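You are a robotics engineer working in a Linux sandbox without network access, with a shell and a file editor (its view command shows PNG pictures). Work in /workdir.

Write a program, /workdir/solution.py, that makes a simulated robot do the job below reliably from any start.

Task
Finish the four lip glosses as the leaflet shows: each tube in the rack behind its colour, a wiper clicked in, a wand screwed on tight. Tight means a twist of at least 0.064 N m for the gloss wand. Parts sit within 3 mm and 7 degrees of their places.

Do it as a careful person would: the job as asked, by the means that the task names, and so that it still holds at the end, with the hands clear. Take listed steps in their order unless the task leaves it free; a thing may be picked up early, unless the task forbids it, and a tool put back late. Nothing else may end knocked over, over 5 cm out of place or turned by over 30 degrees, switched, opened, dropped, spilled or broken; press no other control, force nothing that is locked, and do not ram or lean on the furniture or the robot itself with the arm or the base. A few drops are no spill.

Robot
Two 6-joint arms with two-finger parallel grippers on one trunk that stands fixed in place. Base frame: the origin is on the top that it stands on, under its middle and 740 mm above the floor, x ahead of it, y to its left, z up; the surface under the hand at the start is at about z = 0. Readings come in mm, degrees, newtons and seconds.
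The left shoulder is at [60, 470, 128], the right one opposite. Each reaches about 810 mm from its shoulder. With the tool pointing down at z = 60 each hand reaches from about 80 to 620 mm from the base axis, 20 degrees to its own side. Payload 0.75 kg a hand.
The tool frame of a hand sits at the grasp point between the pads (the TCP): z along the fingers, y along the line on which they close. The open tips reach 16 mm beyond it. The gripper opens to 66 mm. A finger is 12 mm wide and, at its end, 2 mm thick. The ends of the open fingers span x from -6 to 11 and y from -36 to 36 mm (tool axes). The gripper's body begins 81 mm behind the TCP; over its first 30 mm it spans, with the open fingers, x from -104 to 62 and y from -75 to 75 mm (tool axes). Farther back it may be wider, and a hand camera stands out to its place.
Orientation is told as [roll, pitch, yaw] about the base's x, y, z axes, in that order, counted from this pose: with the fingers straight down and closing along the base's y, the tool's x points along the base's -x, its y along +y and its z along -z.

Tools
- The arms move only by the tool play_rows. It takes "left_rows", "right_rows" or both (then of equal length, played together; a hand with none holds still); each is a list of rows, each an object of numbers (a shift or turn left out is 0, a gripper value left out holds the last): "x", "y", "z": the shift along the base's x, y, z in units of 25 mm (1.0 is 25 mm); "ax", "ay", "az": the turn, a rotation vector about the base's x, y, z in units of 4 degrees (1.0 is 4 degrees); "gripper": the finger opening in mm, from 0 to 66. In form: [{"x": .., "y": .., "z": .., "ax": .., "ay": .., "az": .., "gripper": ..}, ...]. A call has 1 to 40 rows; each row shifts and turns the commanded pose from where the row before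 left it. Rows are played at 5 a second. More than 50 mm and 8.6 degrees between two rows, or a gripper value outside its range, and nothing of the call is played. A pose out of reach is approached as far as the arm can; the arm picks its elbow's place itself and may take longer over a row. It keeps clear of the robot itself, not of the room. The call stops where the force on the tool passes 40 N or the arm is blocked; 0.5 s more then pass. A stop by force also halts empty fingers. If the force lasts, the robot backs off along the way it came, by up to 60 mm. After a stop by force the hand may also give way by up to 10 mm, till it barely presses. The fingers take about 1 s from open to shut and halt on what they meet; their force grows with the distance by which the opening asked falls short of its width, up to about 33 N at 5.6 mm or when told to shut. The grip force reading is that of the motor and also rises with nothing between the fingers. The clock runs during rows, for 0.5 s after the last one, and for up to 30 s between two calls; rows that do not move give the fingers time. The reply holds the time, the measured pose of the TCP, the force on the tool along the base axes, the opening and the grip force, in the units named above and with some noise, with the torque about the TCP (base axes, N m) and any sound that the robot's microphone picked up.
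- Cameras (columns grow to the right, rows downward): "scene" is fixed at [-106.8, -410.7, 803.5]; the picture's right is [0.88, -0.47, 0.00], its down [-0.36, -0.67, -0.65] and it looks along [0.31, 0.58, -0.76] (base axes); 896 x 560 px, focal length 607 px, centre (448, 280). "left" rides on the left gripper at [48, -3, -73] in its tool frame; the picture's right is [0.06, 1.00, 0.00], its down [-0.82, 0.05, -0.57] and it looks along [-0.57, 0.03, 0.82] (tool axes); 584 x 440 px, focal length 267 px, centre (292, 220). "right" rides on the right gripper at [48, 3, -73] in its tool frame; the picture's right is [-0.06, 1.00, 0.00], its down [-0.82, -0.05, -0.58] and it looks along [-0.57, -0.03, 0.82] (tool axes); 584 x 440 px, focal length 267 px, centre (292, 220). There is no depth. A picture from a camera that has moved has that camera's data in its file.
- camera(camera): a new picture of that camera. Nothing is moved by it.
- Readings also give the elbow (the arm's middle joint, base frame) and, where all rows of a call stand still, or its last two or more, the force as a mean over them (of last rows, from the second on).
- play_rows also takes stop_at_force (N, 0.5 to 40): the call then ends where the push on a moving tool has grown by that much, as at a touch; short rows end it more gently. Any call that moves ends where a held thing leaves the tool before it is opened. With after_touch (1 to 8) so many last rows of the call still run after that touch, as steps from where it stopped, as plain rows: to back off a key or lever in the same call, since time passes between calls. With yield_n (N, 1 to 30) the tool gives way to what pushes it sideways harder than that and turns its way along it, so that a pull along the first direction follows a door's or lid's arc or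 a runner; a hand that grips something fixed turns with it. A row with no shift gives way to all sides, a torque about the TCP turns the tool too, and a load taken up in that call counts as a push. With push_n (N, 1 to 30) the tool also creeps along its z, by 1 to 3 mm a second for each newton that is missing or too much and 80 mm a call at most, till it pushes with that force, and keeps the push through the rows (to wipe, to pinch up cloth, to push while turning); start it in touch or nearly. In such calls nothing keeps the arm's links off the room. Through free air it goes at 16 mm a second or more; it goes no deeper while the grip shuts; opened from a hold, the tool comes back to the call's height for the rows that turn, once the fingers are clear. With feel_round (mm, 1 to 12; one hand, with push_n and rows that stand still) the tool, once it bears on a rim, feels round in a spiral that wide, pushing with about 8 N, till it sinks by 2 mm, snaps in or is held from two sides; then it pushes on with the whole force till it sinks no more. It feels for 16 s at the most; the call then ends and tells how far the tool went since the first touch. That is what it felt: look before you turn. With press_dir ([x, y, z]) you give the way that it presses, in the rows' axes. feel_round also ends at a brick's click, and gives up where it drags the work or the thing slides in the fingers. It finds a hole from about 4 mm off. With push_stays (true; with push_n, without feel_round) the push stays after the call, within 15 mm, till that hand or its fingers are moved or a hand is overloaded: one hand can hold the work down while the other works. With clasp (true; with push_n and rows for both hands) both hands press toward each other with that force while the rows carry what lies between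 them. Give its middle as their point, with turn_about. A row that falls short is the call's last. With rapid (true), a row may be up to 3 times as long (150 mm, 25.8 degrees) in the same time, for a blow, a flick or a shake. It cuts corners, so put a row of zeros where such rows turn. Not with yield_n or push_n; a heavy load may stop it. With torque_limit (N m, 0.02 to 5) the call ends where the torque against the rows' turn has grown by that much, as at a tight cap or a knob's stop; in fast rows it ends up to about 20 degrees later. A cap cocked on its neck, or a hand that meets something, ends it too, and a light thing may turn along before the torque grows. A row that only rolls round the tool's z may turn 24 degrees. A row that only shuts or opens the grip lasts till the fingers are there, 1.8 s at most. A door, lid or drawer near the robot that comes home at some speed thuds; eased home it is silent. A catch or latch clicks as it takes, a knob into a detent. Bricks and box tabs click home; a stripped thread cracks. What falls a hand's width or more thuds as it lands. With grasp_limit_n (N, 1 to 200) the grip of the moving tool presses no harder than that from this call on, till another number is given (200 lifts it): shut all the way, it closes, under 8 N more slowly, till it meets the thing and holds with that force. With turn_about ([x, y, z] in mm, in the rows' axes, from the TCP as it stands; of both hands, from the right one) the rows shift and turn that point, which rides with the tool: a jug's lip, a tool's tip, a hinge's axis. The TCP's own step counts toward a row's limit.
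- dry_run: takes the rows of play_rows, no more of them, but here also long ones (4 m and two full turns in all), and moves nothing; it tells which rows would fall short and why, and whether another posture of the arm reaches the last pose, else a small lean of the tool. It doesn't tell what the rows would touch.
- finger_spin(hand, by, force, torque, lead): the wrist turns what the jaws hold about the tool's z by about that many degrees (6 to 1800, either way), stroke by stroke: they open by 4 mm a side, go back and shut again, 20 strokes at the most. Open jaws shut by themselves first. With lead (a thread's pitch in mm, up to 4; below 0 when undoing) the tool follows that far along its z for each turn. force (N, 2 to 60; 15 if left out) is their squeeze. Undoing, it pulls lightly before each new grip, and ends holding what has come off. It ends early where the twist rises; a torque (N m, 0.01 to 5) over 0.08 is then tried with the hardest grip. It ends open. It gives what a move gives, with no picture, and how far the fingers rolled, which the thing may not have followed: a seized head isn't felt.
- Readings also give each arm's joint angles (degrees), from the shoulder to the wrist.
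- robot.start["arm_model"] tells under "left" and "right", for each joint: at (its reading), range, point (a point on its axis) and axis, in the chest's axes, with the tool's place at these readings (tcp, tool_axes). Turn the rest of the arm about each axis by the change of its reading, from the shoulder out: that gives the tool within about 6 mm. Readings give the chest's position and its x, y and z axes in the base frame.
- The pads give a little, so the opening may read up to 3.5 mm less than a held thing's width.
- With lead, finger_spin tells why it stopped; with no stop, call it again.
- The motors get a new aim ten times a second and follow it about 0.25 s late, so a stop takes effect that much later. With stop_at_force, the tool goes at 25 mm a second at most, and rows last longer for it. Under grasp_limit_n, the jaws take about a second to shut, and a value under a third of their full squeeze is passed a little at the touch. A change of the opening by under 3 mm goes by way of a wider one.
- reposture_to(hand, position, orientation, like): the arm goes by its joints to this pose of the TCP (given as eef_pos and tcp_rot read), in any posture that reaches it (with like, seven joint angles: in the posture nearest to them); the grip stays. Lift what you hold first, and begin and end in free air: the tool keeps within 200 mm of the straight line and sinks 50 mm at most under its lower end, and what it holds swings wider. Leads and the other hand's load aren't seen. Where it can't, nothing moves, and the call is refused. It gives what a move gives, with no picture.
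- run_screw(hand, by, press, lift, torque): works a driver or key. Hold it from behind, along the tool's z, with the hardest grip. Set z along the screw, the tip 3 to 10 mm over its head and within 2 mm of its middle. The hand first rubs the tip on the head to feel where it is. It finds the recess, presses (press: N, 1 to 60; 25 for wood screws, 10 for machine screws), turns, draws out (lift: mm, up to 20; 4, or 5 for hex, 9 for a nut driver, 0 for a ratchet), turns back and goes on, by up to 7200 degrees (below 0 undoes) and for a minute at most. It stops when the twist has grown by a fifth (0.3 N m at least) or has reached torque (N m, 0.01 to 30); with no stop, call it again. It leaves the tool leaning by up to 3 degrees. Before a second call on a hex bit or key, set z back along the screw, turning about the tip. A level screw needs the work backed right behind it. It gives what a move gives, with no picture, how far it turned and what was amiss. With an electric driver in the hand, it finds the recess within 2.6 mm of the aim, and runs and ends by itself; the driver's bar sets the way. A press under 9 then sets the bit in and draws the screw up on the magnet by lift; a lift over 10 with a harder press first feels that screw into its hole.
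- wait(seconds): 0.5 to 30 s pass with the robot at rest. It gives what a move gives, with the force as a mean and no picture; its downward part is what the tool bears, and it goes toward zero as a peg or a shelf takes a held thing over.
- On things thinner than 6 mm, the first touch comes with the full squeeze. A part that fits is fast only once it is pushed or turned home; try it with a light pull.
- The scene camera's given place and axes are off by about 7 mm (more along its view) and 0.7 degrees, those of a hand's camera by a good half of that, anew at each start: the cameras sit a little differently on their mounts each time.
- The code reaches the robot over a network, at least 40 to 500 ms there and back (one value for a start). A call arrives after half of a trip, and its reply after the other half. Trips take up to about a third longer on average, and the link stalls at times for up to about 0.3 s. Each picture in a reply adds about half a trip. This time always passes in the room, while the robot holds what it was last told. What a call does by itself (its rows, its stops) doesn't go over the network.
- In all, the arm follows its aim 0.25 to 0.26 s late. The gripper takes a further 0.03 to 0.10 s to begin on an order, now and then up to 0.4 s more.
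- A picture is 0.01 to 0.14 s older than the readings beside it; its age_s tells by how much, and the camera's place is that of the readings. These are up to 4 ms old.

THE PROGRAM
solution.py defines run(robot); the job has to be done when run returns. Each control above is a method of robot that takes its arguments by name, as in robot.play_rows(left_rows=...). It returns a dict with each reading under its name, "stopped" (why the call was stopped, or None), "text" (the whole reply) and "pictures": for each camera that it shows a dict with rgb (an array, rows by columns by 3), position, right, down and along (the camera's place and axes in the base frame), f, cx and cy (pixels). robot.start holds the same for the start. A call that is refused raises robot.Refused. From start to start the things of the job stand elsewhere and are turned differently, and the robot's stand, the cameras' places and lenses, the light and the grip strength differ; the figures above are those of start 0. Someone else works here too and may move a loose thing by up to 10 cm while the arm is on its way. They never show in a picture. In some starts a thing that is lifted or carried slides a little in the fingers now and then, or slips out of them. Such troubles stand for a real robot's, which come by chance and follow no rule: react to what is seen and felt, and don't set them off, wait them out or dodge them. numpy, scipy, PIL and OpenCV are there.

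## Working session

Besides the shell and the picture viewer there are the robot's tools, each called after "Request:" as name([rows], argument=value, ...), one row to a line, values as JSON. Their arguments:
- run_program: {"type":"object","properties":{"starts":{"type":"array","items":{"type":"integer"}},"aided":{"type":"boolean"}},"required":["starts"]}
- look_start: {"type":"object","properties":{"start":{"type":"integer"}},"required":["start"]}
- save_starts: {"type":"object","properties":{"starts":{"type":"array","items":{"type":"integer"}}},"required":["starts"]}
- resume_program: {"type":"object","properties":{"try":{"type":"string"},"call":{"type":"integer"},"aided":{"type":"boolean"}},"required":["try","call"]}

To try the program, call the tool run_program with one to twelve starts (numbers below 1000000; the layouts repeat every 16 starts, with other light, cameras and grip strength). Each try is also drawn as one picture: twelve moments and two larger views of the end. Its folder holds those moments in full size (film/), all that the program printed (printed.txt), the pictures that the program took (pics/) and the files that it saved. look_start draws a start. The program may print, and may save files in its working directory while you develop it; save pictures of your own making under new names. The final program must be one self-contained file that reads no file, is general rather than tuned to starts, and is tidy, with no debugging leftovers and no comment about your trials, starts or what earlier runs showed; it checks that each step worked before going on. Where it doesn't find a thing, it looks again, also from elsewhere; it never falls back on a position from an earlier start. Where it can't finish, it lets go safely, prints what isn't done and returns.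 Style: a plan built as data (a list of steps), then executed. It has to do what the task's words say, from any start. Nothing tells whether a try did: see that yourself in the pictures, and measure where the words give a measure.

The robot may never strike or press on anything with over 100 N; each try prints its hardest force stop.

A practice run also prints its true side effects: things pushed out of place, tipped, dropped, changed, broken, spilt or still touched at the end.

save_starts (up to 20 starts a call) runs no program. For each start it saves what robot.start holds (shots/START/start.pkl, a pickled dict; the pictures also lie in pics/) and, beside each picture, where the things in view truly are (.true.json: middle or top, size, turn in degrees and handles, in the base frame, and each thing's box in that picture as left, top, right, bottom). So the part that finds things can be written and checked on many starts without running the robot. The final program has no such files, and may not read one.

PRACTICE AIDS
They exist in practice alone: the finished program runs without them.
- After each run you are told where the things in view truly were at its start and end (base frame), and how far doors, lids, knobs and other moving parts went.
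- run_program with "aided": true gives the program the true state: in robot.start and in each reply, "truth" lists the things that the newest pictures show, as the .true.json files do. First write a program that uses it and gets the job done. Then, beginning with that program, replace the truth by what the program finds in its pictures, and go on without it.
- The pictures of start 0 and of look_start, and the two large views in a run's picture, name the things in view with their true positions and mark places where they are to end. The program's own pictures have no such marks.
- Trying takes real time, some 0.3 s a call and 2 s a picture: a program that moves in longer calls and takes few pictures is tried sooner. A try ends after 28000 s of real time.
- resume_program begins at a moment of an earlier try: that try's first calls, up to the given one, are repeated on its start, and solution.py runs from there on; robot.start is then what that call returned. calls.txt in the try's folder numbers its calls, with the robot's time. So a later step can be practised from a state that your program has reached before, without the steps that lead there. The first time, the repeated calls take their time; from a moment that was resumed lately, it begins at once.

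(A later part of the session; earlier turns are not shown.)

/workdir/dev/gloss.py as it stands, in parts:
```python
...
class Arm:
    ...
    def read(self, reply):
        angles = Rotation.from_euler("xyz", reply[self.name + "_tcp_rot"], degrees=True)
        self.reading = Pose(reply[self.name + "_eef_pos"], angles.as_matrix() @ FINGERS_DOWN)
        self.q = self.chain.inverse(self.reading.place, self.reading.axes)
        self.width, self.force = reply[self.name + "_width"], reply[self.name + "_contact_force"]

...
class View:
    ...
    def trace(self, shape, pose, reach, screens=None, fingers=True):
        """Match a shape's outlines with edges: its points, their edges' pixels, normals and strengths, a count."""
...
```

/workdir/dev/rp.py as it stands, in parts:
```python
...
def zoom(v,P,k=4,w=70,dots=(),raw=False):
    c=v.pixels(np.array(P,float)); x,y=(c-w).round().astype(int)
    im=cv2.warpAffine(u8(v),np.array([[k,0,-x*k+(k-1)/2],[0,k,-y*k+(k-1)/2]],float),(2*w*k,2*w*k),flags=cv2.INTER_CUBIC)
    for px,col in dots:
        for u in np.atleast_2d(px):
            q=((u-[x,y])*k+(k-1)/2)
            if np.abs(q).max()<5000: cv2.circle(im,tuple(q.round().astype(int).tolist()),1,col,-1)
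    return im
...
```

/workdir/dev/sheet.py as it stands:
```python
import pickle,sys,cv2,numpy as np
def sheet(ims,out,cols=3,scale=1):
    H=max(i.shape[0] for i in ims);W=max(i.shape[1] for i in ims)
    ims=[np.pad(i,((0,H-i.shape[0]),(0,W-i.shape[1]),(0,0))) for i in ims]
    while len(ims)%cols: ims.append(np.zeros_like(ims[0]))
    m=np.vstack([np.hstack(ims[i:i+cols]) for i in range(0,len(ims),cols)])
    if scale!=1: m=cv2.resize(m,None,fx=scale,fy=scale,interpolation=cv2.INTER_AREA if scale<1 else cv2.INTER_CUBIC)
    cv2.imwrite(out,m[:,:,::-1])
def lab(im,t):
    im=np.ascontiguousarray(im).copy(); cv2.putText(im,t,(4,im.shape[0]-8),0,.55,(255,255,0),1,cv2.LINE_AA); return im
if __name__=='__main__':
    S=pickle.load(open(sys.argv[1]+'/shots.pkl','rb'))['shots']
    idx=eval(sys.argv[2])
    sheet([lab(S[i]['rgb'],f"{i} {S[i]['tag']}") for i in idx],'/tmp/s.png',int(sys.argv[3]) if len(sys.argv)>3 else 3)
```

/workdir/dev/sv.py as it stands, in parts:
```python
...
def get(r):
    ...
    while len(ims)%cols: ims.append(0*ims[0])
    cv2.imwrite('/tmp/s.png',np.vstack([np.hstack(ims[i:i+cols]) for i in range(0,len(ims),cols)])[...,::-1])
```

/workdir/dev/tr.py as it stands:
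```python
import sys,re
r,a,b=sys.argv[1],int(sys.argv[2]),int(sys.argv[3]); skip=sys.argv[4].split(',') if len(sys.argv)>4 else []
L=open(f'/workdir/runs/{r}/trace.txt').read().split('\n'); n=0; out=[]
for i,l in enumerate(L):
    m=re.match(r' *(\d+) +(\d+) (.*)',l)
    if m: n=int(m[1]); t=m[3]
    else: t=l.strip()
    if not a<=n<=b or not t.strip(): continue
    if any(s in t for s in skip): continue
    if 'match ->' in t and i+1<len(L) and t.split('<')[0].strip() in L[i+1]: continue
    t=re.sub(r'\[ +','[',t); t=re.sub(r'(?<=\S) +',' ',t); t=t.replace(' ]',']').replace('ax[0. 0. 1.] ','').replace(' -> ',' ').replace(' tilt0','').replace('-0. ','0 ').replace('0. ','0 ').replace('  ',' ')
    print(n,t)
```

```bash
cd /workdir/dev; export OMP_NUM_THREADS=1; for s in 79 95 76 78 73 82 85 86; do echo == $s; grep -n "FAULT" ../runs/021_start$s/trace.txt | cut -c1-150; done; python tr.py 021_start79 95 330 'settle,<rack,tray,<leaflet,<wiper,<wand,grip' | grep -v '^[0-9]* \[' | cut -c1-170 | head -90
```

```text
== 79
1:   0      0 FAULT plan {'tube': (1, 2, 0.7), 'wiper': (2, 2, 1), 'wand': (1, 1, 1)}
62: 103    254     FAULT dropped tube [298.  63. 174.]
686: 883   2126     FAULT dropped wiper [140. -85. 140.]
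808:1033   2497     FAULT dropped wand [ 288. -348.  184.]
== 95
1:   0      0 FAULT plan {'tube': (1, 2, 0.7), 'wiper': (0, 1, 1), 'wand': (0, 2, 1)}
55:  96    265     FAULT dropped tube [298.  66. 173.]
299: 437   1136     FAULT dropped wiper [229. 222. 138.]
491: 715   1742     FAULT dropped wand [126. -52. 183.]
== 76
1:   0      0 FAULT plan {'tube': (2, 2, 0.7), 'wiper': (3, 1, 1), 'wand': (2, 1, 0.6)}
87: 135    316     FAULT dropped tube [313.  51. 167.]
260: 364    739     FAULT dropped wiper [212. 349. 136.]
383: 570   1145     FAULT dropped wand [ 286. -154.  144.]
== 78
1:   0      0 FAULT plan {'tube': (1, 1, 0.6), 'wiper': (2, 3, 1), 'wand': (2, 3, 1)}
149:  97    278     FAULT dropped tube [348. 398. 123.]
330: 330    788     FAULT dropped wiper [218. -12. 112.]
628: 803   2142     FAULT dropped wand [228. -37. 160.]
== 73
1:   0      0 FAULT plan {'tube': (2, 1, 0.6), 'wiper': (3, 2, 1), 'wand': (1, 2, 0.7)}
179: 146    337     FAULT dropped tube [342. 179. 120.]
385: 431    880     FAULT dropped wiper [220. -17. 137.]
490: 577   1225     FAULT dropped wand [ 301. -143.  190.]
== 82
1:   0      0 FAULT plan {'tube': (1, 2, 0.7), 'wiper': (2, 1, 1), 'wand': (1, 3, 1)}
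91: 120    288     FAULT dropped tube [328. 106. 171.]
548: 727   1927     FAULT dropped wiper [246. 301. 135.]
667: 894   2301     FAULT dropped wand [246.  40. 158.]
== 85
1:   0      0 FAULT plan {'tube': (1, 3, 1), 'wiper': (0, 2, 0.4), 'wand': (1, 1, 1)}
67:  96    264     FAULT dropped tube [154. -33. 114.]
233: 281    696     FAULT dropped wiper [246.  88. 143.]
406: 534   1230     FAULT dropped wand [ 156. -133.  132.]
== 86
1:   0      0 FAULT plan {'tube': (0, 2, 1), 'wiper': (2, 3, 1), 'wand': (0, 1, 0.6)}
61:  72    213     FAULT dropped tube [257. 309. 159.]
286: 372    805     FAULT dropped wiper [355.  63. 113.]
1130:1436   3942     FAULT dropped wand [ 355. -295.   91.]
95   match view94 <tube [335.7 386.1 61.3] err[-9.3 3.1 -3.2]> 0.51
101  find_seat left orange
103   call left STOP None f[-3.3, 5.3, -1.4] heard thud
103   FAULT dropped tube [298. 63. 174.]
103  find_seat RAISED Trouble('the left arm was stopped: the held thing left the tool')
103  let_go left
106   release <tube orange [298.3 63.6 185.7] ax[0.08 -0.02 1.] err[-41.1 -156.7 121.3]>
106 mount RAISED Trouble('the left arm was stopped: the held thing left the tool')
106 survey 0
139  examine tube [295.3 64.5 10.]
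147  examine tube [141.8 -1.5 12.4]
155  examine 3 views, last loose <tube [138.1 -38. 11.8] ax[-0.07 -1. 0.02] err[-8.9 -11.6 0.3] tilt90>
155 survey 
155 <tube red [327.9 224. 61.5] err[-9.1 3. -3.]>
155 <tube purple [332.1 331.9 61.7] err[-10.9 2.9 -2.8]>
155 mount tube orange
155   take cost 2.8 right <tube orange [138.1 -38. 11.8] ax[-0.07 -1. 0.02] err[-8.9 -11.6 0.3] tilt90> lean -90 spin 180 n1 open 33
157    match view156 <tube [138.4 -36. 11.4] ax[-0.07 -1. 0.02] err[-8.5 -9.6 -0.1] tilt90> 0.79
159    match view158 <tube [138.2 -37.5 10.6] ax[-0.07 -1. 0.02] err[-8.7 -11.1 -0.8] tilt90> 0.77
164   let_go right
165    set_down right
167      match view166 <tube [68. -160.4 116.3] ax[-1. 0 -0.1] err[-20.7 0.6 -2.8] tilt90> 0.77
167     check_load P[28.6 0 17.3][0.99 0 0.1]
175     let_in True off [0.3 0.7 0.8]
177    release <tube orange [70.8 -159.3 11.2] ax[-1. 0 0.] err[-21.7 0.6 0.2] tilt90>
177   examine tube [106.8 -159.5 11.2]
183   examine 3 views, last loose <tube [73.4 -158.7 12.9] ax[-1. 0 0.02] err[-19.1 1.3 1.2] tilt90>
183  choose_grasp cost 13.2 right <tube [73.4 -158.7 12.9] ax[-1. 0 0.02] err[-19.1 1.3 1.2] tilt90> lean 50 spin 0 n1 open 33
183  take cost 13.2 right <tube [73.4 -158.7 12.9] ax[-1. 0 0.02] err[-19.1 1.3 1.2] tilt90> lean 50 spin 0 n1 open 33
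185   match view184 <tube [72.8 -158.8 12.5] ax[-1. 0 0.02] err[-19.7 1.3 0.8] tilt90> 0.94
187   match view186 <tube [73.3 -158.8 11.5] ax[-1. 0 0.02] err[-19.2 1.2 -0.2] tilt90> 0.90
194  find_seat right orange
196    match view195 <tube [259.3 -150.5 169.3] ax[-0.26 0.04 0.96] err[-10 2.2 10.9] tilt163> 0.78
196   check_load P[-12.6 -0.7 -3.1][-0.77 -0.03 -0.64]
196   see_rack P[200.5 -66.2 -1.6][0 0 1.]
198    match view197 <tube [221.6 -38.9 133.3] ax[0.03 -0.01 1.] err[-7.2 1.3 11.8] tilt178> 0.77
198   check_load P[-11.9 -0.7 -5.][-0.75 -0.03 -0.66]
198   see_rack P[201.8 -66.9 -0.1][0 0 1.]
198  see_seat P[176.3 -56.9 63.9][0 0 1.]
208  let_in False off [-0.3 -0.7 11.6]
211    match view210 <tube [220.8 -62.3 134.3] ax[-0.02 -0.01 1.] err[-6.5 1.1 11.8] tilt177> 0.87
211   check_load P[-12.5 -0.1 -5.2][-0.77 -0.02 -0.64]
211   see_rack P[201. -66.6 -0.8][0 0 1.]
211  see_seat P[175.6 -56.8 63.2][0 0 1.]
215  let_in False off [0.5 0.2 24.]
218    match view217 <tube [218.4 -38.4 134.] ax[0.03 -0.01 1.] err[-6.4 0.8 11.5] tilt178> 0.78
218   check_load P[-11.8 -0.3 -5.2][-0.75 -0.03 -0.66]
218   see_rack P[202.1 -66.7 -0.1][0 0 1.]
218  see_seat P[176.5 -56.8 63.9][0 0 1.]
223  let_in False off [-0.1 0 23.8]
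226    match view225 <tube [219.9 -61.6 133.3] ax[0.01 -0.01 1.] err[-6.3 0.6 11.8] tilt177> 0.76
226   check_load P[-11.6 -0.1 -5.8][-0.75 -0.02 -0.66]
226   see_rack P[201.4 -66.8 -0.7][0 0 1.]
226  see_seat P[176. -57. 63.4][0 0 1.]
234  let_in False off [1.3 -0.2 12.2]
237    match view236 <tube [219.4 -62.5 132.3] ax[0.01 -0.01 1.] err[-6.9 0.7 11.8] tilt177> 0.77
237   check_load P[-11.3 0 -5.8][-0.74 -0.02 -0.68]
237   see_rack P[200.9 -67. -1.][0 0 1.]
237  see_seat P[175.6 -57.1 63.1][0 0 1.]
244  let_in False off [0 0.6 12.5]
247    match view246 <tube [219.3 -61.6 133.1] ax[0 0 1.] err[-6.7 1.4 11.6] tilt176> 0.79
247   check_load P[-11.2 0 -5.9][-0.74 -0.02 -0.68]
247   see_rack P[201.1 -67.4 -0.7][0 0 1.]
247  see_seat P[175.8 -57.4 63.4][0 0 1.]
251  let_in False off [-0.3 -0.1 24.4]
254    match view253 <tube [216.8 -63.1 131.3] ax[-0.02 0 1.] err[-6.7 0.9 11.8] tilt176> 0.85
254   check_load P[-11.7 0.2 -5.8][-0.75 -0.01 -0.66]
254   see_rack P[200.9 -67.5 -0.9][0 0 1.]
254  see_seat P[175.6 -57.5 63.2][0 0 1.]
260  let_in False off [1.6 -0.1 12.6]
263    match view262 <tube [219.4 -40.3 134.8] ax[0.01 -0.01 1.] err[-6.9 0.9 11.3] tilt177> 0.81
263   check_load P[-11.6 0 -5.3][-0.74 -0.02 -0.67]
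263   see_rack P[201.5 -67.6 -0.1][0 0 1.]
263  see_seat P[176.1 -57.4 64.][0 0 1.]
268  let_in False off [-0.3 -0.6 23.7]
271    match view270 <tube [217.5 -63.3 133.5] ax[-0.02 -0.01 1.] err[-6.9 1. 12.] tilt177> 0.84
271   check_load P[-12. 0.2 -5.5][-0.76 -0.01 -0.65]
271   see_rack P[201.2 -67.2 -0.6][0 0 1.]
271  see_seat P[175.8 -57.2 63.5][0 0 1.]
279  let_in False off [-1.5 -0.7 12.2]
282    match view281 <tube [219.2 -39.6 133.6] err[-6.8 1.4 11.1] tilt178> 0.82
282   check_load P[-12.1 -0.1 -5.1][-0.75 -0.02 -0.66]
282   see_rack P[202. -67.4 0.1][0 0 1.]
282  see_seat P[176.4 -57.2 64.1][0 0 1.]
288  let_in False off [-0.7 0.9 24.7]
291    match view290 <tube [217.2 -61.1 134.3] ax[-0.03 -0.02 1.] err[-6. 0.4 11.8] tilt178> 0.86
291   check_load P[-12.7 0.3 -4.8][-0.77 -0.01 -0.63]
291   see_rack P[201. -67.3 -0.6][0 0 1.]
291  see_seat P[175.7 -57.3 63.5][0 0 1.]
300  let_in False off [-0.4 0.4 12.4]
```

```bash
cd /workdir/dev; export OMP_NUM_THREADS=1; cat > t63.py <<'EOF'
"""zoom on a true thing in views: python t63.py name cols k run:view,view[:x,y] ..."""
from sv import *
name,cols,k=sys.argv[1],int(sys.argv[2]),int(sys.argv[3]); ims=[]
for a in sys.argv[4:]:
    p=a.split(':'); V,D=get(p[0])
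    for i in p[1].split(','):
        i=int(i); v=V[i] if i in V else V[min(V,key=lambda j:abs(j-i))]
        T=[t for t in v.truth if name in t['name']]
        if len(p)>2: c=np.array(p[2].split(','),float); P=c
        else: P=np.array(T[0]['centre'],float)
        im=np.ascontiguousarray(zoom(v,P,k,int(150/k))); cv2.putText(im,p[0][9:]+':'+str(v.i),(4,14),0,.45,(255,255,0),1); ims.append(im)
while len(ims)%cols: ims.append(0*ims[0])
cv2.imwrite('/tmp/s.png',np.vstack([np.hstack(ims[i:i+cols]) for i in range(0,len(ims),cols)])[...,::-1])
EOF
python t63.py 'orange gloss' 4 2 021_start79:149,152,154,156,178,180,182,184
```

```text
(no output)
```

View /tmp/s.png

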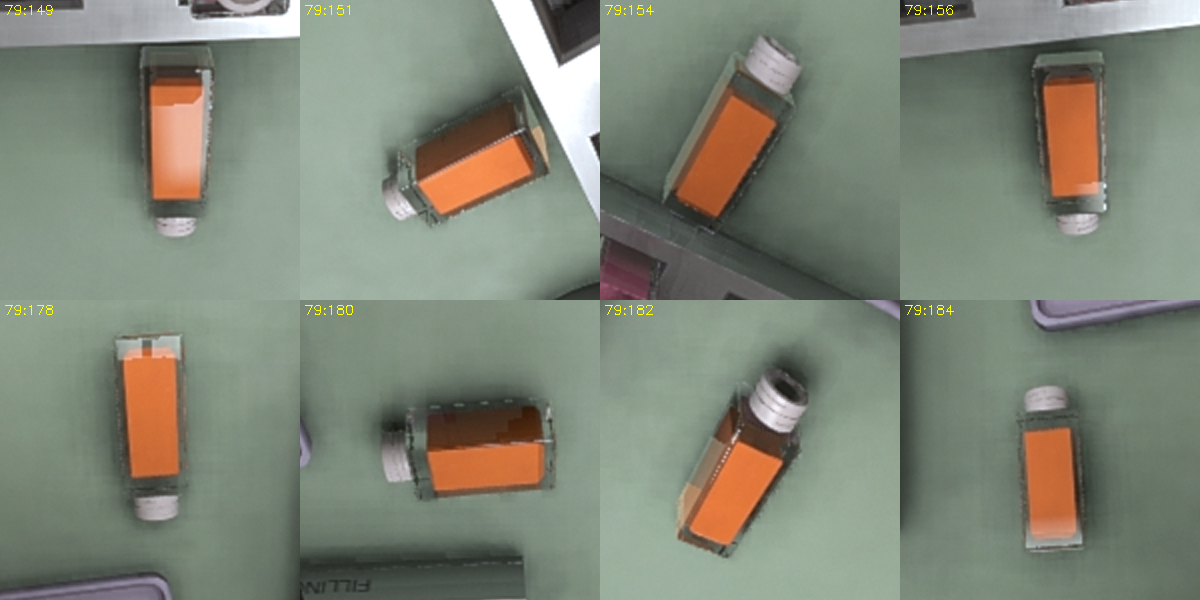

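```bash
cd /workdir/dev; export OMP_NUM_THREADS=1; python tr.py 021_start79 345 470 'settle,<rack,tray,<leaflet,<wiper,<wand,grip,see_,check_load,match view' | grep -v '^[0-9]* \[' | cut -c1-150 | head -50; echo; python tr.py 021_start82 120 330 'settle,<rack,tray,<leaflet,<wiper,<wand,grip,see_,check_load' | grep -v '^[0-9]* \[' | cut -c1-150 | head -70
```

```text
347    let_in False off [-3.3 0.1 12.]
350     match view349 <tube [60.9 -159.7 172.2] ax[0.02 0 1.] err[-5.7 0.2 11.7] tilt177> 0.79
356    let_in False off [-1. 2.3 12.2]
359     match view358 <tube [60.7 -161. 172.2] ax[-0.02 0 1.] err[-5.6 -0.2 12.8] tilt175> 0.90
366    let_in False off [-0.3 2.2 12.4]
369     match view368 <tube [60.9 -159.4 170.1] ax[0.02 0.01 1.] err[-5.7 0.3 11.6] tilt177> 0.78
376    let_in False off [-1.1 1.5 12.]
379     match view378 <tube [60.4 -159.8 171.1] ax[-0.02 0.01 1.] err[-5. 0 12.6] tilt175> 0.89
386    let_in False off [-1.4 1.2 12.3]
389     match view388 <tube [60.1 -160.3 172.] ax[0.02 0.01 1.] err[-5.4 -0.5 12.5] tilt177> 0.78
396    let_in False off [-0.8 1.7 12.]
399     match view398 <tube [57.7 -160.8 171.8] ax[-0.03 -0.01 1.] err[-5.3 -0.6 12.4] tilt175> 0.89
406    let_in False off [-1.7 0.6 12.2]
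409     match view408 <tube [59.2 -160.4 169.5] ax[0.02 0.01 1.] err[-5.3 0.5 12.] tilt177> 0.79
418    let_in False off [-0.9 1.6 12.1]
421     match view420 <tube [59.7 -159.6 171.2] ax[0.01 0 1.] err[-5.5 -0.6 12.7] tilt176> 0.78
429    let_in False off [-0.5 3.9 12.2]
432     match view431 <tube [59.2 -160.7 172.] ax[-0.02 0 1.] err[-5.3 -0.5 12.5] tilt176> 0.87
439    let_in False off [-1.1 1.5 12.4]
442     match view441 <tube [58.2 -159.4 171.1] ax[0.02 0 1.] err[-5.3 -0.5 11.6] tilt177> 0.79
450    let_in False off [-1.6 1.4 11.8]
453     match view452 <tube [58.8 -161.1 170.9] ax[0.01 0 1.] err[-5.5 -0.2 12.4] tilt176> 0.78
460    let_in False off [-1.2 0.8 12.2]
463     match view462 <tube [60.1 -159.9 170.5] ax[0.01 0 1.] err[-5.1 -0.8 12.] tilt176> 0.79
470    let_in False off [-1.8 1.7 12.1]

120   call left STOP None f[-6.1, 5.7, -2.9] heard thud
120   FAULT dropped tube [328. 106. 171.]
120  find_seat RAISED Trouble('the left arm was stopped: the held thing left the tool')
120  let_go left
123   release <tube orange [329. 108.7 182.8] ax[0 0.01 1.] err[-12.9 -85.4 118.3]>
123 mount RAISED Trouble('the left arm was stopped: the held thing left the tool')
123 survey 0
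156  examine tube [329.1 108.6 10.]
164  examine tube [396.5 82.6 10.2]
170  examine 3 views, last loose <tube [429.7 69.3 10.7] ax[0.92 -0.4 -0.01] err[9.6 -7. 0.1] tilt90>
170  examine wand [254.5 -361.9 73.1]
178 survey 
178 <tube red [341.4 192.5 62.4] err[-0.6 -1.5 -2.1]>
178 <tube purple [345.5 300.5 62.4] err[0.5 -1.5 -2.1]>
178 mount tube orange
178   take cost 4.4 left <tube orange [429.7 69.3 10.7] ax[0.92 -0.4 -0.01] err[9.6 -7. 0.1] tilt90> lean -105 spin 180 n1 open 33
181    match view180 <tube [429.5 69.6 10.9] ax[0.92 -0.4 -0.01] err[9.4 -6.7 0.4] tilt90> 0.92
183    match view182 <tube [429.5 69.7 10.] ax[0.92 -0.4 -0.01] err[9.5 -6.6 -0.6] tilt90> 0.89
195   let_go left
196    set_down left
199      match view198 <tube [71.3 158.6 125.9] ax[-1. 0 0.06] err[-12.3 0.5 0.1] tilt92> 0.74
212     let_in True off [0.4 -2.7 1.2]
214    release <tube orange [70.9 157.3 11.6] ax[-1. 0 0.] err[-10.6 -0.6 0.6] tilt90>
214   examine tube [106.9 157.4 11.6]
220   examine 3 views, last loose <tube [68.5 158.4 13.7] ax[-1. 0 0.03] err[-13. 0.5 1.7] tilt90>
220  choose_grasp cost 12.6 left <tube [68.5 158.4 13.7] ax[-1. 0 0.03] err[-13. 0.5 1.7] tilt90> lean 50 spin 0 n1 open 33
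220  take cost 12.6 left <tube [68.5 158.4 13.7] ax[-1. 0 0.03] err[-13. 0.5 1.7] tilt90> lean 50 spin 0 n1 open 33
222   match view221 <tube [68.2 158.2 13.1] ax[-1. 0 0.03] err[-13.3 0.3 1.1] tilt90> 0.93
224   match view223 <tube [68.8 158.5 12.2] ax[-1. 0 0.03] err[-12.7 0.5 0.3] tilt90> 0.91
229  find_seat left orange
231    match view230 <tube [312.3 105.2 170.6] ax[-0.12 -0.23 0.97] err[-2.1 -4. 10.1] tilt162> 0.74
233    match view232 <tube [284.1 92. 131.2] ax[-0.01 0.02 1.] err[-1.7 -1.4 10.7] tilt178> 0.77
240  let_in False off [0.3 -1.2 11.]
243    match view242 <tube [284.7 92.8 133.7] ax[0 0 1.] err[-1.2 -1.2 11.2] tilt178> 0.77
252  let_in True off [-0.3 -0.7 10.6]
254  release <tube [271.4 25.8 74.4] ax[0.01 0.01 1.] err[-2.8 -2.4 9.9] tilt180>
256  match view255 <tube [273. 29. 64.1] err[-1. 1. -0.4] tilt180> 0.28
256 mount RAISED Trouble('the tube is not where it was seen')
256 survey 20
289  examine tube [271.5 26.2 28.]
297  examine tube [254. -362.4 69.4]
305  examine tube [270.9 26.5 47.1]
313  examine wand [254.2 -361.7 72.9]
321 survey 
321 <tube red [341.5 192.5 62.3] err[-0.5 -1.5 -2.2]>
321 <tube purple [345.5 300.5 62.6] err[0.5 -1.5 -1.9]>
321 mount tube orange
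321  choose_grasp RAISED Trouble('no tube for the orange gloss is in the pictures')
321 mount RAISED Trouble('no tube for the orange gloss is in the pictures')
321 survey -20
```

```bash
cd /workdir/dev; export OMP_NUM_THREADS=1; python tr.py 021_start86 365 800 'settle,<rack,tray,<leaflet,<wand,<tube,see_,check_load' | grep -v '^[0-9]* \[' | cut -c1-150 | head -120
```

```text
367   grip (0, 18): 14.1
368  find_seat left red
370    match view369 <wiper [313.9 90.8 125.1] ax[0 0.02 1.] err[2.9 1.7 -1.9] tilt1> 0.88
372   FAULT dropped wiper [355. 63. 113.]
372  let_go left
373   grip (0, 18): 0.0
374    grip (24.8,): 25.1
375   release <wiper [355.5 67.3 101.3] ax[-0.01 0 1.] err[30.6 1.3 62.3] tilt180>
375 mount RAISED Trouble('the left arm was stopped: the held thing left the tool')
375 survey 0
408  examine wand [348.5 -296.9 11.5]
415  examine wiper [355.5 67.3 10.]
422  examine wiper [18.5 42.7 56.1]
428  examine wiper [48.3 -2.3 53.5]
434  examine wiper [319.5 150.2 19.1]
441  examine wiper [327. 68.7 30.7]
447  examine 3 views, last loose <wiper [327.5 69. 31.6] ax[-0.23 0.08 0.97] err[3.9 2.6 -7.2] tilt180>
447 survey 
447 <wiper [222.2 476.9 26.3] err[-133.8 285.9 -41.7]>
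447 mount wiper red
447  choose_grasp cost 15.6 left <wiper [327.5 69. 31.6] ax[-0.23 0.08 0.97] err[3.9 2.6 -7.2] tilt180> lean 20 spin 90 n1 open 26
447  take cost 15.6 left <wiper [327.5 69. 31.6] ax[-0.23 0.08 0.97] err[3.9 2.6 -7.2] tilt180> lean 20 spin 90 n1 open 26
449   match view448 <wiper [327.3 69.1 31.4] ax[-0.23 0.08 0.97] err[3.7 2.7 -7.4] tilt180> 0.63
451   match view450 <wiper [327.4 69.9 31.] ax[-0.23 0.08 0.97] err[3.8 3.4 -7.8] tilt180> 0.41
451  take RAISED Trouble('the wiper is not where it was seen')
451 mount RAISED Trouble('the wiper is not where it was seen')
451 survey 20
486  examine wand [348.4 -296.6 11.5]
493  examine wiper [327.8 69. 29.5]
500  examine 3 views, last loose <wiper [327.5 68.7 31.6] ax[-0.05 0.03 1.] err[2.8 2.6 -7.4] tilt180>
500 survey 
500 <wiper [222. 476.7 26.5] err[-103. 410.7 -12.5] tilt180>
500 mount wiper red
500  choose_grasp cost 11.8 left <wiper [327.5 68.7 31.6] ax[-0.05 0.03 1.] err[2.8 2.6 -7.4] tilt180> lean -0 spin 270 n1 open 26
500  take cost 11.8 left <wiper [327.5 68.7 31.6] ax[-0.05 0.03 1.] err[2.8 2.6 -7.4] tilt180> lean -0 spin 270 n1 open 26
502   match view501 <wiper [327.4 69.1 31.3] ax[-0.05 0.03 1.] err[2.7 2.9 -7.7] tilt180> 0.75
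504   match view503 <wiper [327.5 68.9 31.4] ax[-0.05 0.03 1.] err[2.8 2.7 -7.6] tilt180> 0.67
510   grip (0, 18): 14.1
511  find_seat left red
513    match view512 <wiper [311. 90.5 125.5] ax[0 -0.42 0.91] err[3. 3.1 -6.] tilt178> 0.58
515    match view514 <wiper [358.2 90.7 100.3] ax[0.03 -0.05 1.] err[3. 2. -4.7] tilt159> 0.59
523  let_in False off [0.5 -2.6 5.3]
526    match view525 <wiper [359.1 86. 98.1] ax[0.08 -0.14 0.99] err[5.6 -0.2 -5.8] tilt156> 0.48
533  let_in True off [1.7 -1.9 4.9]
534   grip (24.8,): 24.8
535  release <wiper [359.8 87.8 72.3] ax[-0.01 0.01 1.] err[3.9 3.8 -3.7] tilt180>
537  match view536 <wiper [354.5 94.4 68.6] err[-1.5 10.4 -7.4] tilt180> 0.45
537 click wiper red
539  match view538 <wiper [357.9 87.5 68.5] err[1.9 3.5 -7.5] tilt180> 0.55
553  call left STOP stopped in row 5 (left hand): the held thing left the tool; the comman f[3.0, -4.4, 1.0] heard None
553 click RAISED Trouble('the left arm was stopped: stopped in row 5 (left hand): the held thing left the tool; the commanded pose is now the measured
553 survey 0
587  examine wand [348.2 -296.6 11.5]
594 survey 
594 <wiper [222.1 476.7 26.7] err[0.1 1.7 -0.3]>
594 click wiper red
597  match view596 <wiper [362.8 87.6 68.4] err[1.8 1.6 -3.6] tilt132> 0.63
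609 click RAISED Trouble('the red wiper did not snap in')
609 survey -20
642  examine wand [348.1 -296.4 11.7]
649  examine wiper [362.2 87.2 66.4]
657  examine wiper [366. 136.9 37.9]
664  examine wiper [52.7 1. 60.]
670  examine wiper [362.1 126.4 69.3]
677  examine wiper [319.5 142.1 18.4]
683  examine 3 views, last loose <wiper [318.2 139.8 7.4] ax[-1. 0.02 0.] err[-31.8 0.7 -54.6]>
683 survey 
683 <wiper [221.9 476.9 26.2] err[-135.1 285.9 -41.8]>
683 mount wiper red
683  choose_grasp cost 4.6 left <wiper [221.9 476.9 26.2] err[-135.1 285.9 -41.8]> lean -0 spin 90 n1 open 26
683  take cost 4.6 left <wiper [221.9 476.9 26.2] err[-135.1 285.9 -41.8]> lean -0 spin 90 n1 open 26
685   match view684 <wiper [222.9 477.1 26.2] err[0.9 2.1 -0.8]> 0.98
687   match view686 <wiper [222.8 477.1 26.5] err[0.8 2.1 -0.5]> 0.96
696   grip (0, 18): 13.7
697  find_seat left red
699    match view698 <wiper [288.8 163.7 121.7] err[2.8 1.6 -2.3] tilt1> 0.77
701    match view700 <wiper [362.8 69.7 102.7] ax[0.01 -0.03 1.] err[2.8 2.8 -2.3] tilt1> 0.74
710  let_in True off [-1.7 2.4 0.9]
711   grip (24.8,): 24.8
712  release <wiper [353.1 92.9 68.4] ax[0 -0.01 1.] err[-10 -29.1 -1.6] tilt113>
714  match view713 <wiper [354. 93.6 68.5] err[-9. -28.4 -1.5] tilt113> 0.31
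714 mount RAISED Trouble('the wiper is not where it was seen')
714 survey 10
747  examine wand [348.1 -296.6 11.5]
754  examine wiper [320.2 139.7 7.4]
761  examine wiper [356.8 90.4 66.5]
767  examine wiper [365.4 121.3 62.5]
773  examine 3 views, last loose <wiper [365.4 119.5 62.3] ax[0.08 -0.92 -0.38] err[1.9 3.1 0.6] tilt113>
773  examine wiper [18.9 42.8 54.9]
778  examine 2 views, last loose <wiper [365.4 119.5 62.3] ax[0.08 -0.92 -0.38] >
778  examine wiper [319.6 150.8 18.2]
784  examine 3 views, last loose <wiper [365.4 119.5 62.3] ax[0.08 -0.92 -0.38] err[1.9 3.1 0.6] tilt113>
784  examine wiper [344.8 140.2 32.1]
790  examine 3 views, last loose <wiper [365.4 119.5 62.3] ax[0.08 -0.92 -0.38] err[1.9 3.1 0.6] tilt113>
790  examine wiper [359. 125.6 34.5]
796  examine 3 views, last loose <wiper [365.4 119.5 62.3] ax[0.08 -0.92 -0.38] err[1.9 3.1 0.6] tilt113>
796  examine wiper [344.9 46.2 29.6]
```

```bash
cd /workdir/dev; export OMP_NUM_THREADS=1; python tr.py 021_start95 712 960 'settle,tray,<leaflet,<tube,check_load,grip' | grep -v '^[0-9]* \[' | cut -c1-150 | head -70; python tr.py 021_start95 96 290 'settle,tray,<leaflet,<wiper,<wand,check_load,grip,see_,match view' | grep -v '^[0-9]* \[' | cut -c1-150 | head -40
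```

```text
713  find_seat right pink
715   FAULT dropped wand [126. -52. 183.]
715  find_seat RAISED Trouble('the right arm was stopped: the held thing left the tool')
715  let_go right
718   release <wand [125.1 -54.6 190.9] ax[0 -0.01 1.] err[-6.7 1.7 94.9]>
718 mount RAISED Trouble('the right arm was stopped: the held thing left the tool')
718 survey 0
752   match view749 <wand [205.2 -550.2 92.] ax[0.86 -0.49 -0.16] err[-117.2 -179.1 46.1]> 0.20
752   match view749 <wand [205.2 -550.2 92.] ax[0.86 -0.49 -0.16] err[-117.2 -179.1 46.1]> 0.20
752  examine wand [128.5 -80.3 42.4]
758  examine 3 views, last loose <wand [281.3 -295.1 90.5] err[-4.7 2.9 -0.5]>
758  examine wand [229.3 -90.6 61.6]
765  examine 3 views, last loose <wand [281.3 -295.1 90.5] err[-4.7 2.9 -0.5]>
765 survey 
765 <rack [201.6 -66.5 0.] ax[0 0 1.] err[-7.4 1.5 -0.5]>
765 <wand [273.6 -187.5 89.9] err[-5.4 2.5 -1.1]>
765 <wand [284.9 -348.9 90.6] err[-4.1 3.1 -0.4]>
765 <wand [281.3 -295.1 90.5] err[-4.7 2.9 -0.5]>
765 mount wand pink
765  choose_grasp cost 2.4 right <wand [281.3 -295.1 90.5] err[-4.7 2.9 -0.5]> lean -0 spin 120 n1 open 34
765  take cost 2.4 right <wand [281.3 -295.1 90.5] err[-4.7 2.9 -0.5]> lean -0 spin 120 n1 open 34
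767   match view766 <wand [281.6 -294.8 91.3] err[-4.4 3.2 0.3]> 0.83
769   match view768 <wand [281.5 -295.1 91.5] err[-4.5 2.9 0.5]> 0.86
777  find_seat right pink
779    match view778 <wand [125.3 -55.2 192.6] ax[-0.01 -0.01 1.] err[-7.5 1.3 -0.4]> 0.92
779   see_rack P[201.5 -65.7 -1.5][0 0 1.]
781    match view780 <wand [144.8 -58.9 170.7] ax[0 0 1.] err[-7.1 2.1 -0.3]> 0.94
781   see_rack P[201.7 -65.5 -1.5][0 -0.01 1.]
781   match view780 <wiper [126.9 -53.4 66.9] ax[0 0 1.] err[-5.1 2.6 -1.1]> 0.41
781  see_seat P[126.9 -53.4 94.6][0 -0.01 1.]
795  let_in False off [-1.8 0.6 40.7]
798    match view797 <wand [131.5 -61.3 168.4] ax[-0.05 -0.17 0.98] err[-6.8 2.2 -4.] tilt12> 0.82
798   see_rack P[198.8 -65.1 -1.6][0 -0.01 1.]
798   match view797 <wiper [117.6 -54.8 66.9] err[-11.4 0.2 -1.1]> 0.36
798  see_seat None
798  find_seat right pink
800    match view799 <wand [121.9 -55. 193.3] ax[-0.02 0 1.] err[-7.4 1.2 -2.7] tilt2> 0.93
800   see_rack P[198.5 -65.6 -1.4][0 0 1.]
802    match view801 <wand [125.4 -33. 172.2] ax[-0.01 -0.01 1.] err[-7.3 1.6 -1.8] tilt2> 0.98
802   see_rack P[198.6 -65.8 -1.8][0 0 1.]
802   match view801 <wiper [123.3 -57.7 66.6] ax[0 0 1.] err[-5.7 -2.7 -1.4]> 0.46
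802  see_seat P[123.3 -57.7 94.2][0 0 1.]
815  let_in False off [3.8 2.1 37.]
818    match view817 <wand [127.3 -35.7 174.5] ax[-0.01 -0.09 1.] err[-7.4 1.8 -2.4] tilt6> 0.97
818   see_rack P[198.4 -66. -2.1][0 0 1.]
818   match view817 <wiper [122.1 -57.2 66.4] ax[0 0 1.] err[-6.9 -2.2 -1.6]> 0.41
818  see_seat P[122.1 -57.2 93.9][0 0 1.]
827  let_in False off [-0.1 3.7 38.5]
831    match view830 <wand [141.5 -55. 158.5] ax[0.08 -0.03 1.] err[-17.5 2. -15.4] tilt18> 0.66
831   see_rack P[198.6 -66.5 -1.9][0 0 1.]
831   match view830 <wiper [116.8 -58.1 66.6] ax[0 0 1.] err[-11.2 -2.1 -1.4]> 0.26
831  see_seat None
831  find_seat right pink
833    match view832 <wand [161. -56.4 201.2] ax[-0.12 -0.01 0.99] err[-16.3 2.8 -6.5] tilt23> 0.89
833   see_rack P[198.5 -66.3 -1.9][0 0 1.]
835    match view834 <wand [142.6 -77.4 166.9] ax[0.03 0.02 1.] err[-17.5 1.7 -7.1] tilt15> 0.90
835   see_rack P[198.5 -66.6 -1.6][0 0 1.]
835   match view834 <wiper [123.1 -58.9 66.9] err[-4.9 -2.9 -1.1]> 0.26
835  see_seat None
835  find_seat right pink
837    match view836 <wand [210 -58.7 193.9] ax[-0.02 -0.02 1.] err[-17.2 3.1 -6.1] tilt17> 0.93
837   see_rack P[198.2 -66.6 -1.5][0 0 1.]
839    match view838 <wand [144.5 -78.1 164.5] ax[0.02 0.01 1.] err[-17.3 2.4 -7.5] tilt16> 0.89
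839   see_rack P[198.5 -66.5 -1.7][0 0 1.]
839   match view838 <wiper [124. -58.8 66.8] ax[0 0 1.] err[-4. -2.8 -1.2]> 0.22
839  see_seat None
839  find_seat right pink
841    match view840 <wand [207.2 -103.1 191.2] ax[-0.01 -0.03 1.] err[-15.6 4. -7.8] tilt17> 0.84
841   see_rack P[198.7 -66.6 -1.8][0 0 1.]
841  let_go right
96   call left STOP None f[-2.8, 6.0, -2.0] heard thud
96   FAULT dropped tube [298. 66. 173.]
96  find_seat RAISED Trouble('the left arm was stopped: the held thing left the tool')
96  let_go left
99   release <tube orange [297.8 66.3 185.2] ax[0.08 -0.02 1.] err[94.3 -3.2 144.8] tilt90>
99 mount RAISED Trouble('the left arm was stopped: the held thing left the tool')
99 survey 0
132  examine tube [294.8 66.9 10.]
140  examine tube [197.2 75. 13.1]
146  examine 3 views, last loose <tube [225.5 98.4 14.4] ax[0.8 0.6 0.04] err[0.9 10.7 2.3] tilt90>
146 survey 
146 <rack [202. -66.6 0.] ax[0 0 1.] err[-7. 1.4 -0.5]>
146 <tube red [328. 224. 61.5] err[-9. 3. -3.]>
146 <tube purple [332.1 331.9 62.] err[-10.9 2.9 -2.5]>
146 mount tube orange
146   take cost 4.6 left <tube orange [225.5 98.4 14.4] ax[0.8 0.6 0.04] err[0.9 10.7 2.3] tilt90> lean -90 spin 180 n1 open 33
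149    match view148 <tube [223.9 97.7 12.6] ax[0.8 0.6 0.04] err[-0.7 10.1 0.4] tilt90> 0.54
151    match view150 <tube [222.2 95.9 10.1] ax[0.81 0.59 0.03] err[-2.6 8.6 -1.9] tilt90> 0.64
157   let_go left
158    set_down left
160      match view159 <tube [227.7 79.4 124.] ax[-1. 0 -0.08] err[-18.9 2.4 -2.5] tilt88> 0.81
172     let_in True off [-0.4 -0.6 2.1]
174    release <tube orange [230.1 79.4 12.5] ax[-1. 0 -0.] err[-18.4 1.3 1.6] tilt90>
174   examine tube [266.1 79.3 12.6]
181   examine 3 views, last loose <tube [299.4 81.1 13.1] ax[1. 0.01 0.04] err[-8.1 3. 1.] tilt90>
181   take cost 6.2 left <tube [299.4 81.1 13.1] ax[1. 0.01 0.04] err[-8.1 3. 1.] tilt90> lean 90 spin 0 n1 open 33
183    match view182 <tube [300.1 79.6 14.3] ax[1. 0.01 0.04] err[-7.4 1.4 2.2] tilt90> 0.71
185    match view184 <tube [299.9 81.9 12.3] ax[1. 0 0.03] err[-7.6 4. 0.3] tilt90> 0.64
191   let_go left
192    set_down left
194      match view193 <tube [231.7 105. 123.] ax[-0.86 -0.51 -0.07] err[-9.9 0.9 -2.] tilt93> 0.91
203     let_in True off [-0.6 1.7 -1.6]
205    release <tube [233.8 106.9 10.] ax[-0.87 -0.5 -0.] err[-10.6 0.6 -1.] tilt90>
205   examine tube [265.1 124.8 10.1]
211   examine 3 views, last loose <tube [297.7 144.1 9.9] ax[0.86 0.5 -0.05] err[2.2 8.4 0.3] tilt90>
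211  choose_grasp RAISED Trouble('no hand can bring a tube to the orange pocket')
211 mount RAISED Trouble('no hand can bring a tube to the orange pocket')
211 survey 20
244  examine tube [266.6 126.1 11.6]
252  examine 3 views, last loose <tube [234.9 108. 13.9] ax[-0.86 -0.51 0.06] err[-9.8 1.9 1.1] tilt90>
```

```bash
cd /workdir/dev; export OMP_NUM_THREADS=1; python tr.py 021_start78 330 560 'settle,tray,<leaflet,<tube,<wand,check_load,grip,see_,match view' | grep -v '^[0-9]* \[' | cut -c1-150 | head -24; python - <<'EOF'
from rp import *
import re
S=collections.defaultdict(list)
for r in sorted(glob.glob('/workdir/runs/0[12][0-9]_*/trace.txt')):
    if not '019'<=r.split('/')[-2]<'021': continue
    L=open(r).read().split('\n')
    for a,b in zip(L,L[1:]):
        if 'see_seat ->' in b and 'match ->' in a: S[re.search(r'<(\w+)',a)[1]].append(float(a.split()[-1]))
for k,v in S.items(): print(k,len(v),np.percentile(v,[0,1,5,50]))
EOF
grep -n "examine ->" ../runs/021_start78/trace.txt | cut -c1-140 | sed -n 8,14p; python tr.py 021_start86 677 683 | cut -c1-150
```

```text
330   FAULT dropped wiper [218. -12. 112.]
330  let_go left
333   release <wiper [221.1 -13. 98.6] ax[-0.01 0 1.] err[6.1 -8. 59.6] tilt180>
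333 mount RAISED Trouble('the left arm was stopped: the held thing left the tool')
333 survey 0
366  examine wand [275.5 -366.5 58.8]
373  examine wiper [221.1 -13. 10.]
379  examine wiper [15.5 42.7 55.]
382    match view381 <wiper [15.3 38.2 53.4] ax[-0.34 -0.83 0.44] err[-197.7 48.2 17.8] tilt180> 0.35
382  examine wiper [14.8 -54.3 61.2]
388  examine 2 views, last loose <wiper [13.7 -54.9 43.9] ax[0.24 -0.96 -0.17] err[-272.7 -4.2 -17.1]>
388 survey 
388 <rack [266.7 -25.3 0.] err[-0.3 -2.3 -0.5]>
388 <wiper [248.3 412.9 26.4] err[-36.7 457.9 -41.6]>
388 mount wiper red
388  choose_grasp cost 4.5 left <wiper [248.3 412.9 26.4] err[-36.7 457.9 -41.6]> lean -0 spin 0 n1 open 26
388  take cost 4.5 left <wiper [248.3 412.9 26.4] err[-36.7 457.9 -41.6]> lean -0 spin 0 n1 open 26
392   match view391 <wiper [248.2 412.2 26.4] err[-1.8 -2.8 -0.6]> 0.98
394   match view393 <wiper [248.6 412.7 27.1] err[-1.4 -2.3 0.1]> 0.90
400  find_seat left red
402    match view401 <wiper [255.6 42.7 127.8] ax[0.03 0.02 1.] err[-1.6 -2.4 -2.2] tilt1> 0.80
404    match view403 <wiper [219.8 -12.5 101.] ax[-0.04 0.01 1.] err[-1. -1.5 -2.] tilt3> 0.89
417  let_in True off [0.5 -0.3 2.8]
419  release <wiper [240 -19.6 69.1] ax[-0.01 0.01 1.] err[0 -1.6 0.1]>
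tube 145 [0.4  0.54 0.58 0.67]
wiper 127 [0.66 0.7  0.78 0.9 ]
439: 477   1183   examine -> 3 views, last loose <wand  [ 275.5 -363.1   76.5] ax[0.   0.2  0.98] err[ 1.3 -1.9  0.3] tilt11>
442: 482   1207   examine -> 2 views, last loose <wiper  [  5.4 -55.1  40.1] ax[ 0.1  -1.    0.02] err[-210.2  -44.1    7. ] tilt180>
461: 522   1341   examine -> 3 views, last loose <wand  [ 275.4 -363.1   76.6] ax[0.01 0.19 0.98] err[ 1.  -1.5  0.3] tilt11>
464: 527   1367   examine -> 2 views, last loose <wiper  [  4.3 -55.2  38.9] ax[ 0.08 -1.    0.03] err[-211.2  -44.3    5.8] tilt180>
483: 568   1498   examine -> 3 views, last loose <wand  [ 275.4 -363.1   76.4] ax[0.01 0.2  0.98] err[ 1.2 -2.   0.2] tilt11>
486: 576   1533   examine -> 3 views, last loose <wiper  [  1.6 -55.4  38.6] ax[ 0.01 -1.   -0.  ] err[-213.4  -44.4    5.7] tilt180>
505: 617   1655   examine -> 3 views, last loose <wand  [ 275.5 -363.3   76.6] ax[0.01 0.19 0.98] err[ 1.2 -1.7  0.3] tilt11>
677   match_stray [<wiper [361. 130.1 67.8] ax[-0.21 0.97 0.14] err[-0.8 2.3 2.9] tilt112> 0.45]
677  examine 3 views, last loose <wand [365.7 -293.1 11.] ax[0.98 0.2 -0.03] err[6.5 2.3 0.1] tilt91>
677  match_stray [<wiper [348.8 124.3 53.6] ax[-0.98 0.01 0.19] err[-8.3 2.2 -11.6] tilt112> 0.44]
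677  match_stray [<wiper [357.7 131.6 31.] ax[0.05 0.88 0.48] err[1.4 -12.7 -33.9]> 0.36]
677  match_stray [<wiper [345.2 91.4 29.5] ax[0.47 -0.84 0.27] err[-20.6 -25.6 -36.1] tilt112> 0.24]
677  match_stray [<wiper [371.2 94.6 28.7] ax[-0.22 0.97 0.11] err[9.5 -33.2 -35.9] tilt112> 0.28]
677  match_stray [<wiper [347.1 35.6 26.4] ax[0.6 0.43 0.67] err[-19.5 -89. -41.6] tilt112> 0.22]
677  match_stray [<wiper [317.5 142.1 18.4] ax[-1. -0.02 -0.] err[-32.5 3.2 -43.6]> 0.91]
677  examine wiper [319.5 142.1 18.4]
683   match_stray [<wiper [318.2 139.8 5.1] ax[-1. 0.02 0.] err[-31.8 0.7 -56.9]> 0.63]
683  examine 3 views, last loose <wiper [318.2 139.8 7.4] ax[-1. 0.02 0.] err[-31.8 0.7 -54.6]>
683 survey 
683 <rack [348. 116.3 0.] ax[0 0 1.] err[2. 3.3 -0.5]>
683 <tube tray [279.4 398. 0.] ax[0 0 1.] err[0.4 3. 2.5]>
683 <wand tray [290.5 -140.5 0.] ax[0 0 1.] err[3.5 2.5 -14.5]>
683 <leaflet [432. 104. 0.] err[-92. 8. -119.5]>
683 <wiper [221.9 476.9 26.2] err[-135.1 285.9 -41.8]>
683 <wand [270.7 -167.6 89.4] err[3.7 2.4 -1.6]>
683 <wand [270 -59.4 89.2] err[3. 2.6 -1.8]>
683 <wand [270.3 -113.1 89.9] err[3.3 2.9 -1.1]>
683 <wand [365.7 -293.1 11.] ax[0.98 0.2 -0.03] err[6.5 2.3 0.1] tilt91> stray
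683 <wiper [318.2 139.8 7.4] ax[-1. 0.02 0.] err[-31.8 0.7 -54.6]> stray
683 [-0.03 -0.25 -0.13 -1.34 -0.12 -0.59 0.22 0.28 0 0.11 1.5 -2.64 -3.05 -0.15 -0.12 0.04]
683 [0.3 0.1 -0.43 0.28 -1.52 -1.01 -0.01 0.35 0 -0.11 0.39 -1.25 -4.08 0.2 -0.07 0.07]
683 mount wiper red
683  choose_grasp cost 4.6 left <wiper [221.9 476.9 26.2] err[-135.1 285.9 -41.8]> lean -0 spin 90 n1 open 26
683  take cost 4.6 left <wiper [221.9 476.9 26.2] err[-135.1 285.9 -41.8]> lean -0 spin 90 n1 open 26
```

```bash
cd /workdir/dev; export OMP_NUM_THREADS=1; python t63.py x 5 3 021_start78:368,370,372:215,-5,33 021_start78:385,387:10,-55,42 021_start86:678,680,682:318,140,7 021_start86:442,446:324,66,33
```

```text
(no output)
```

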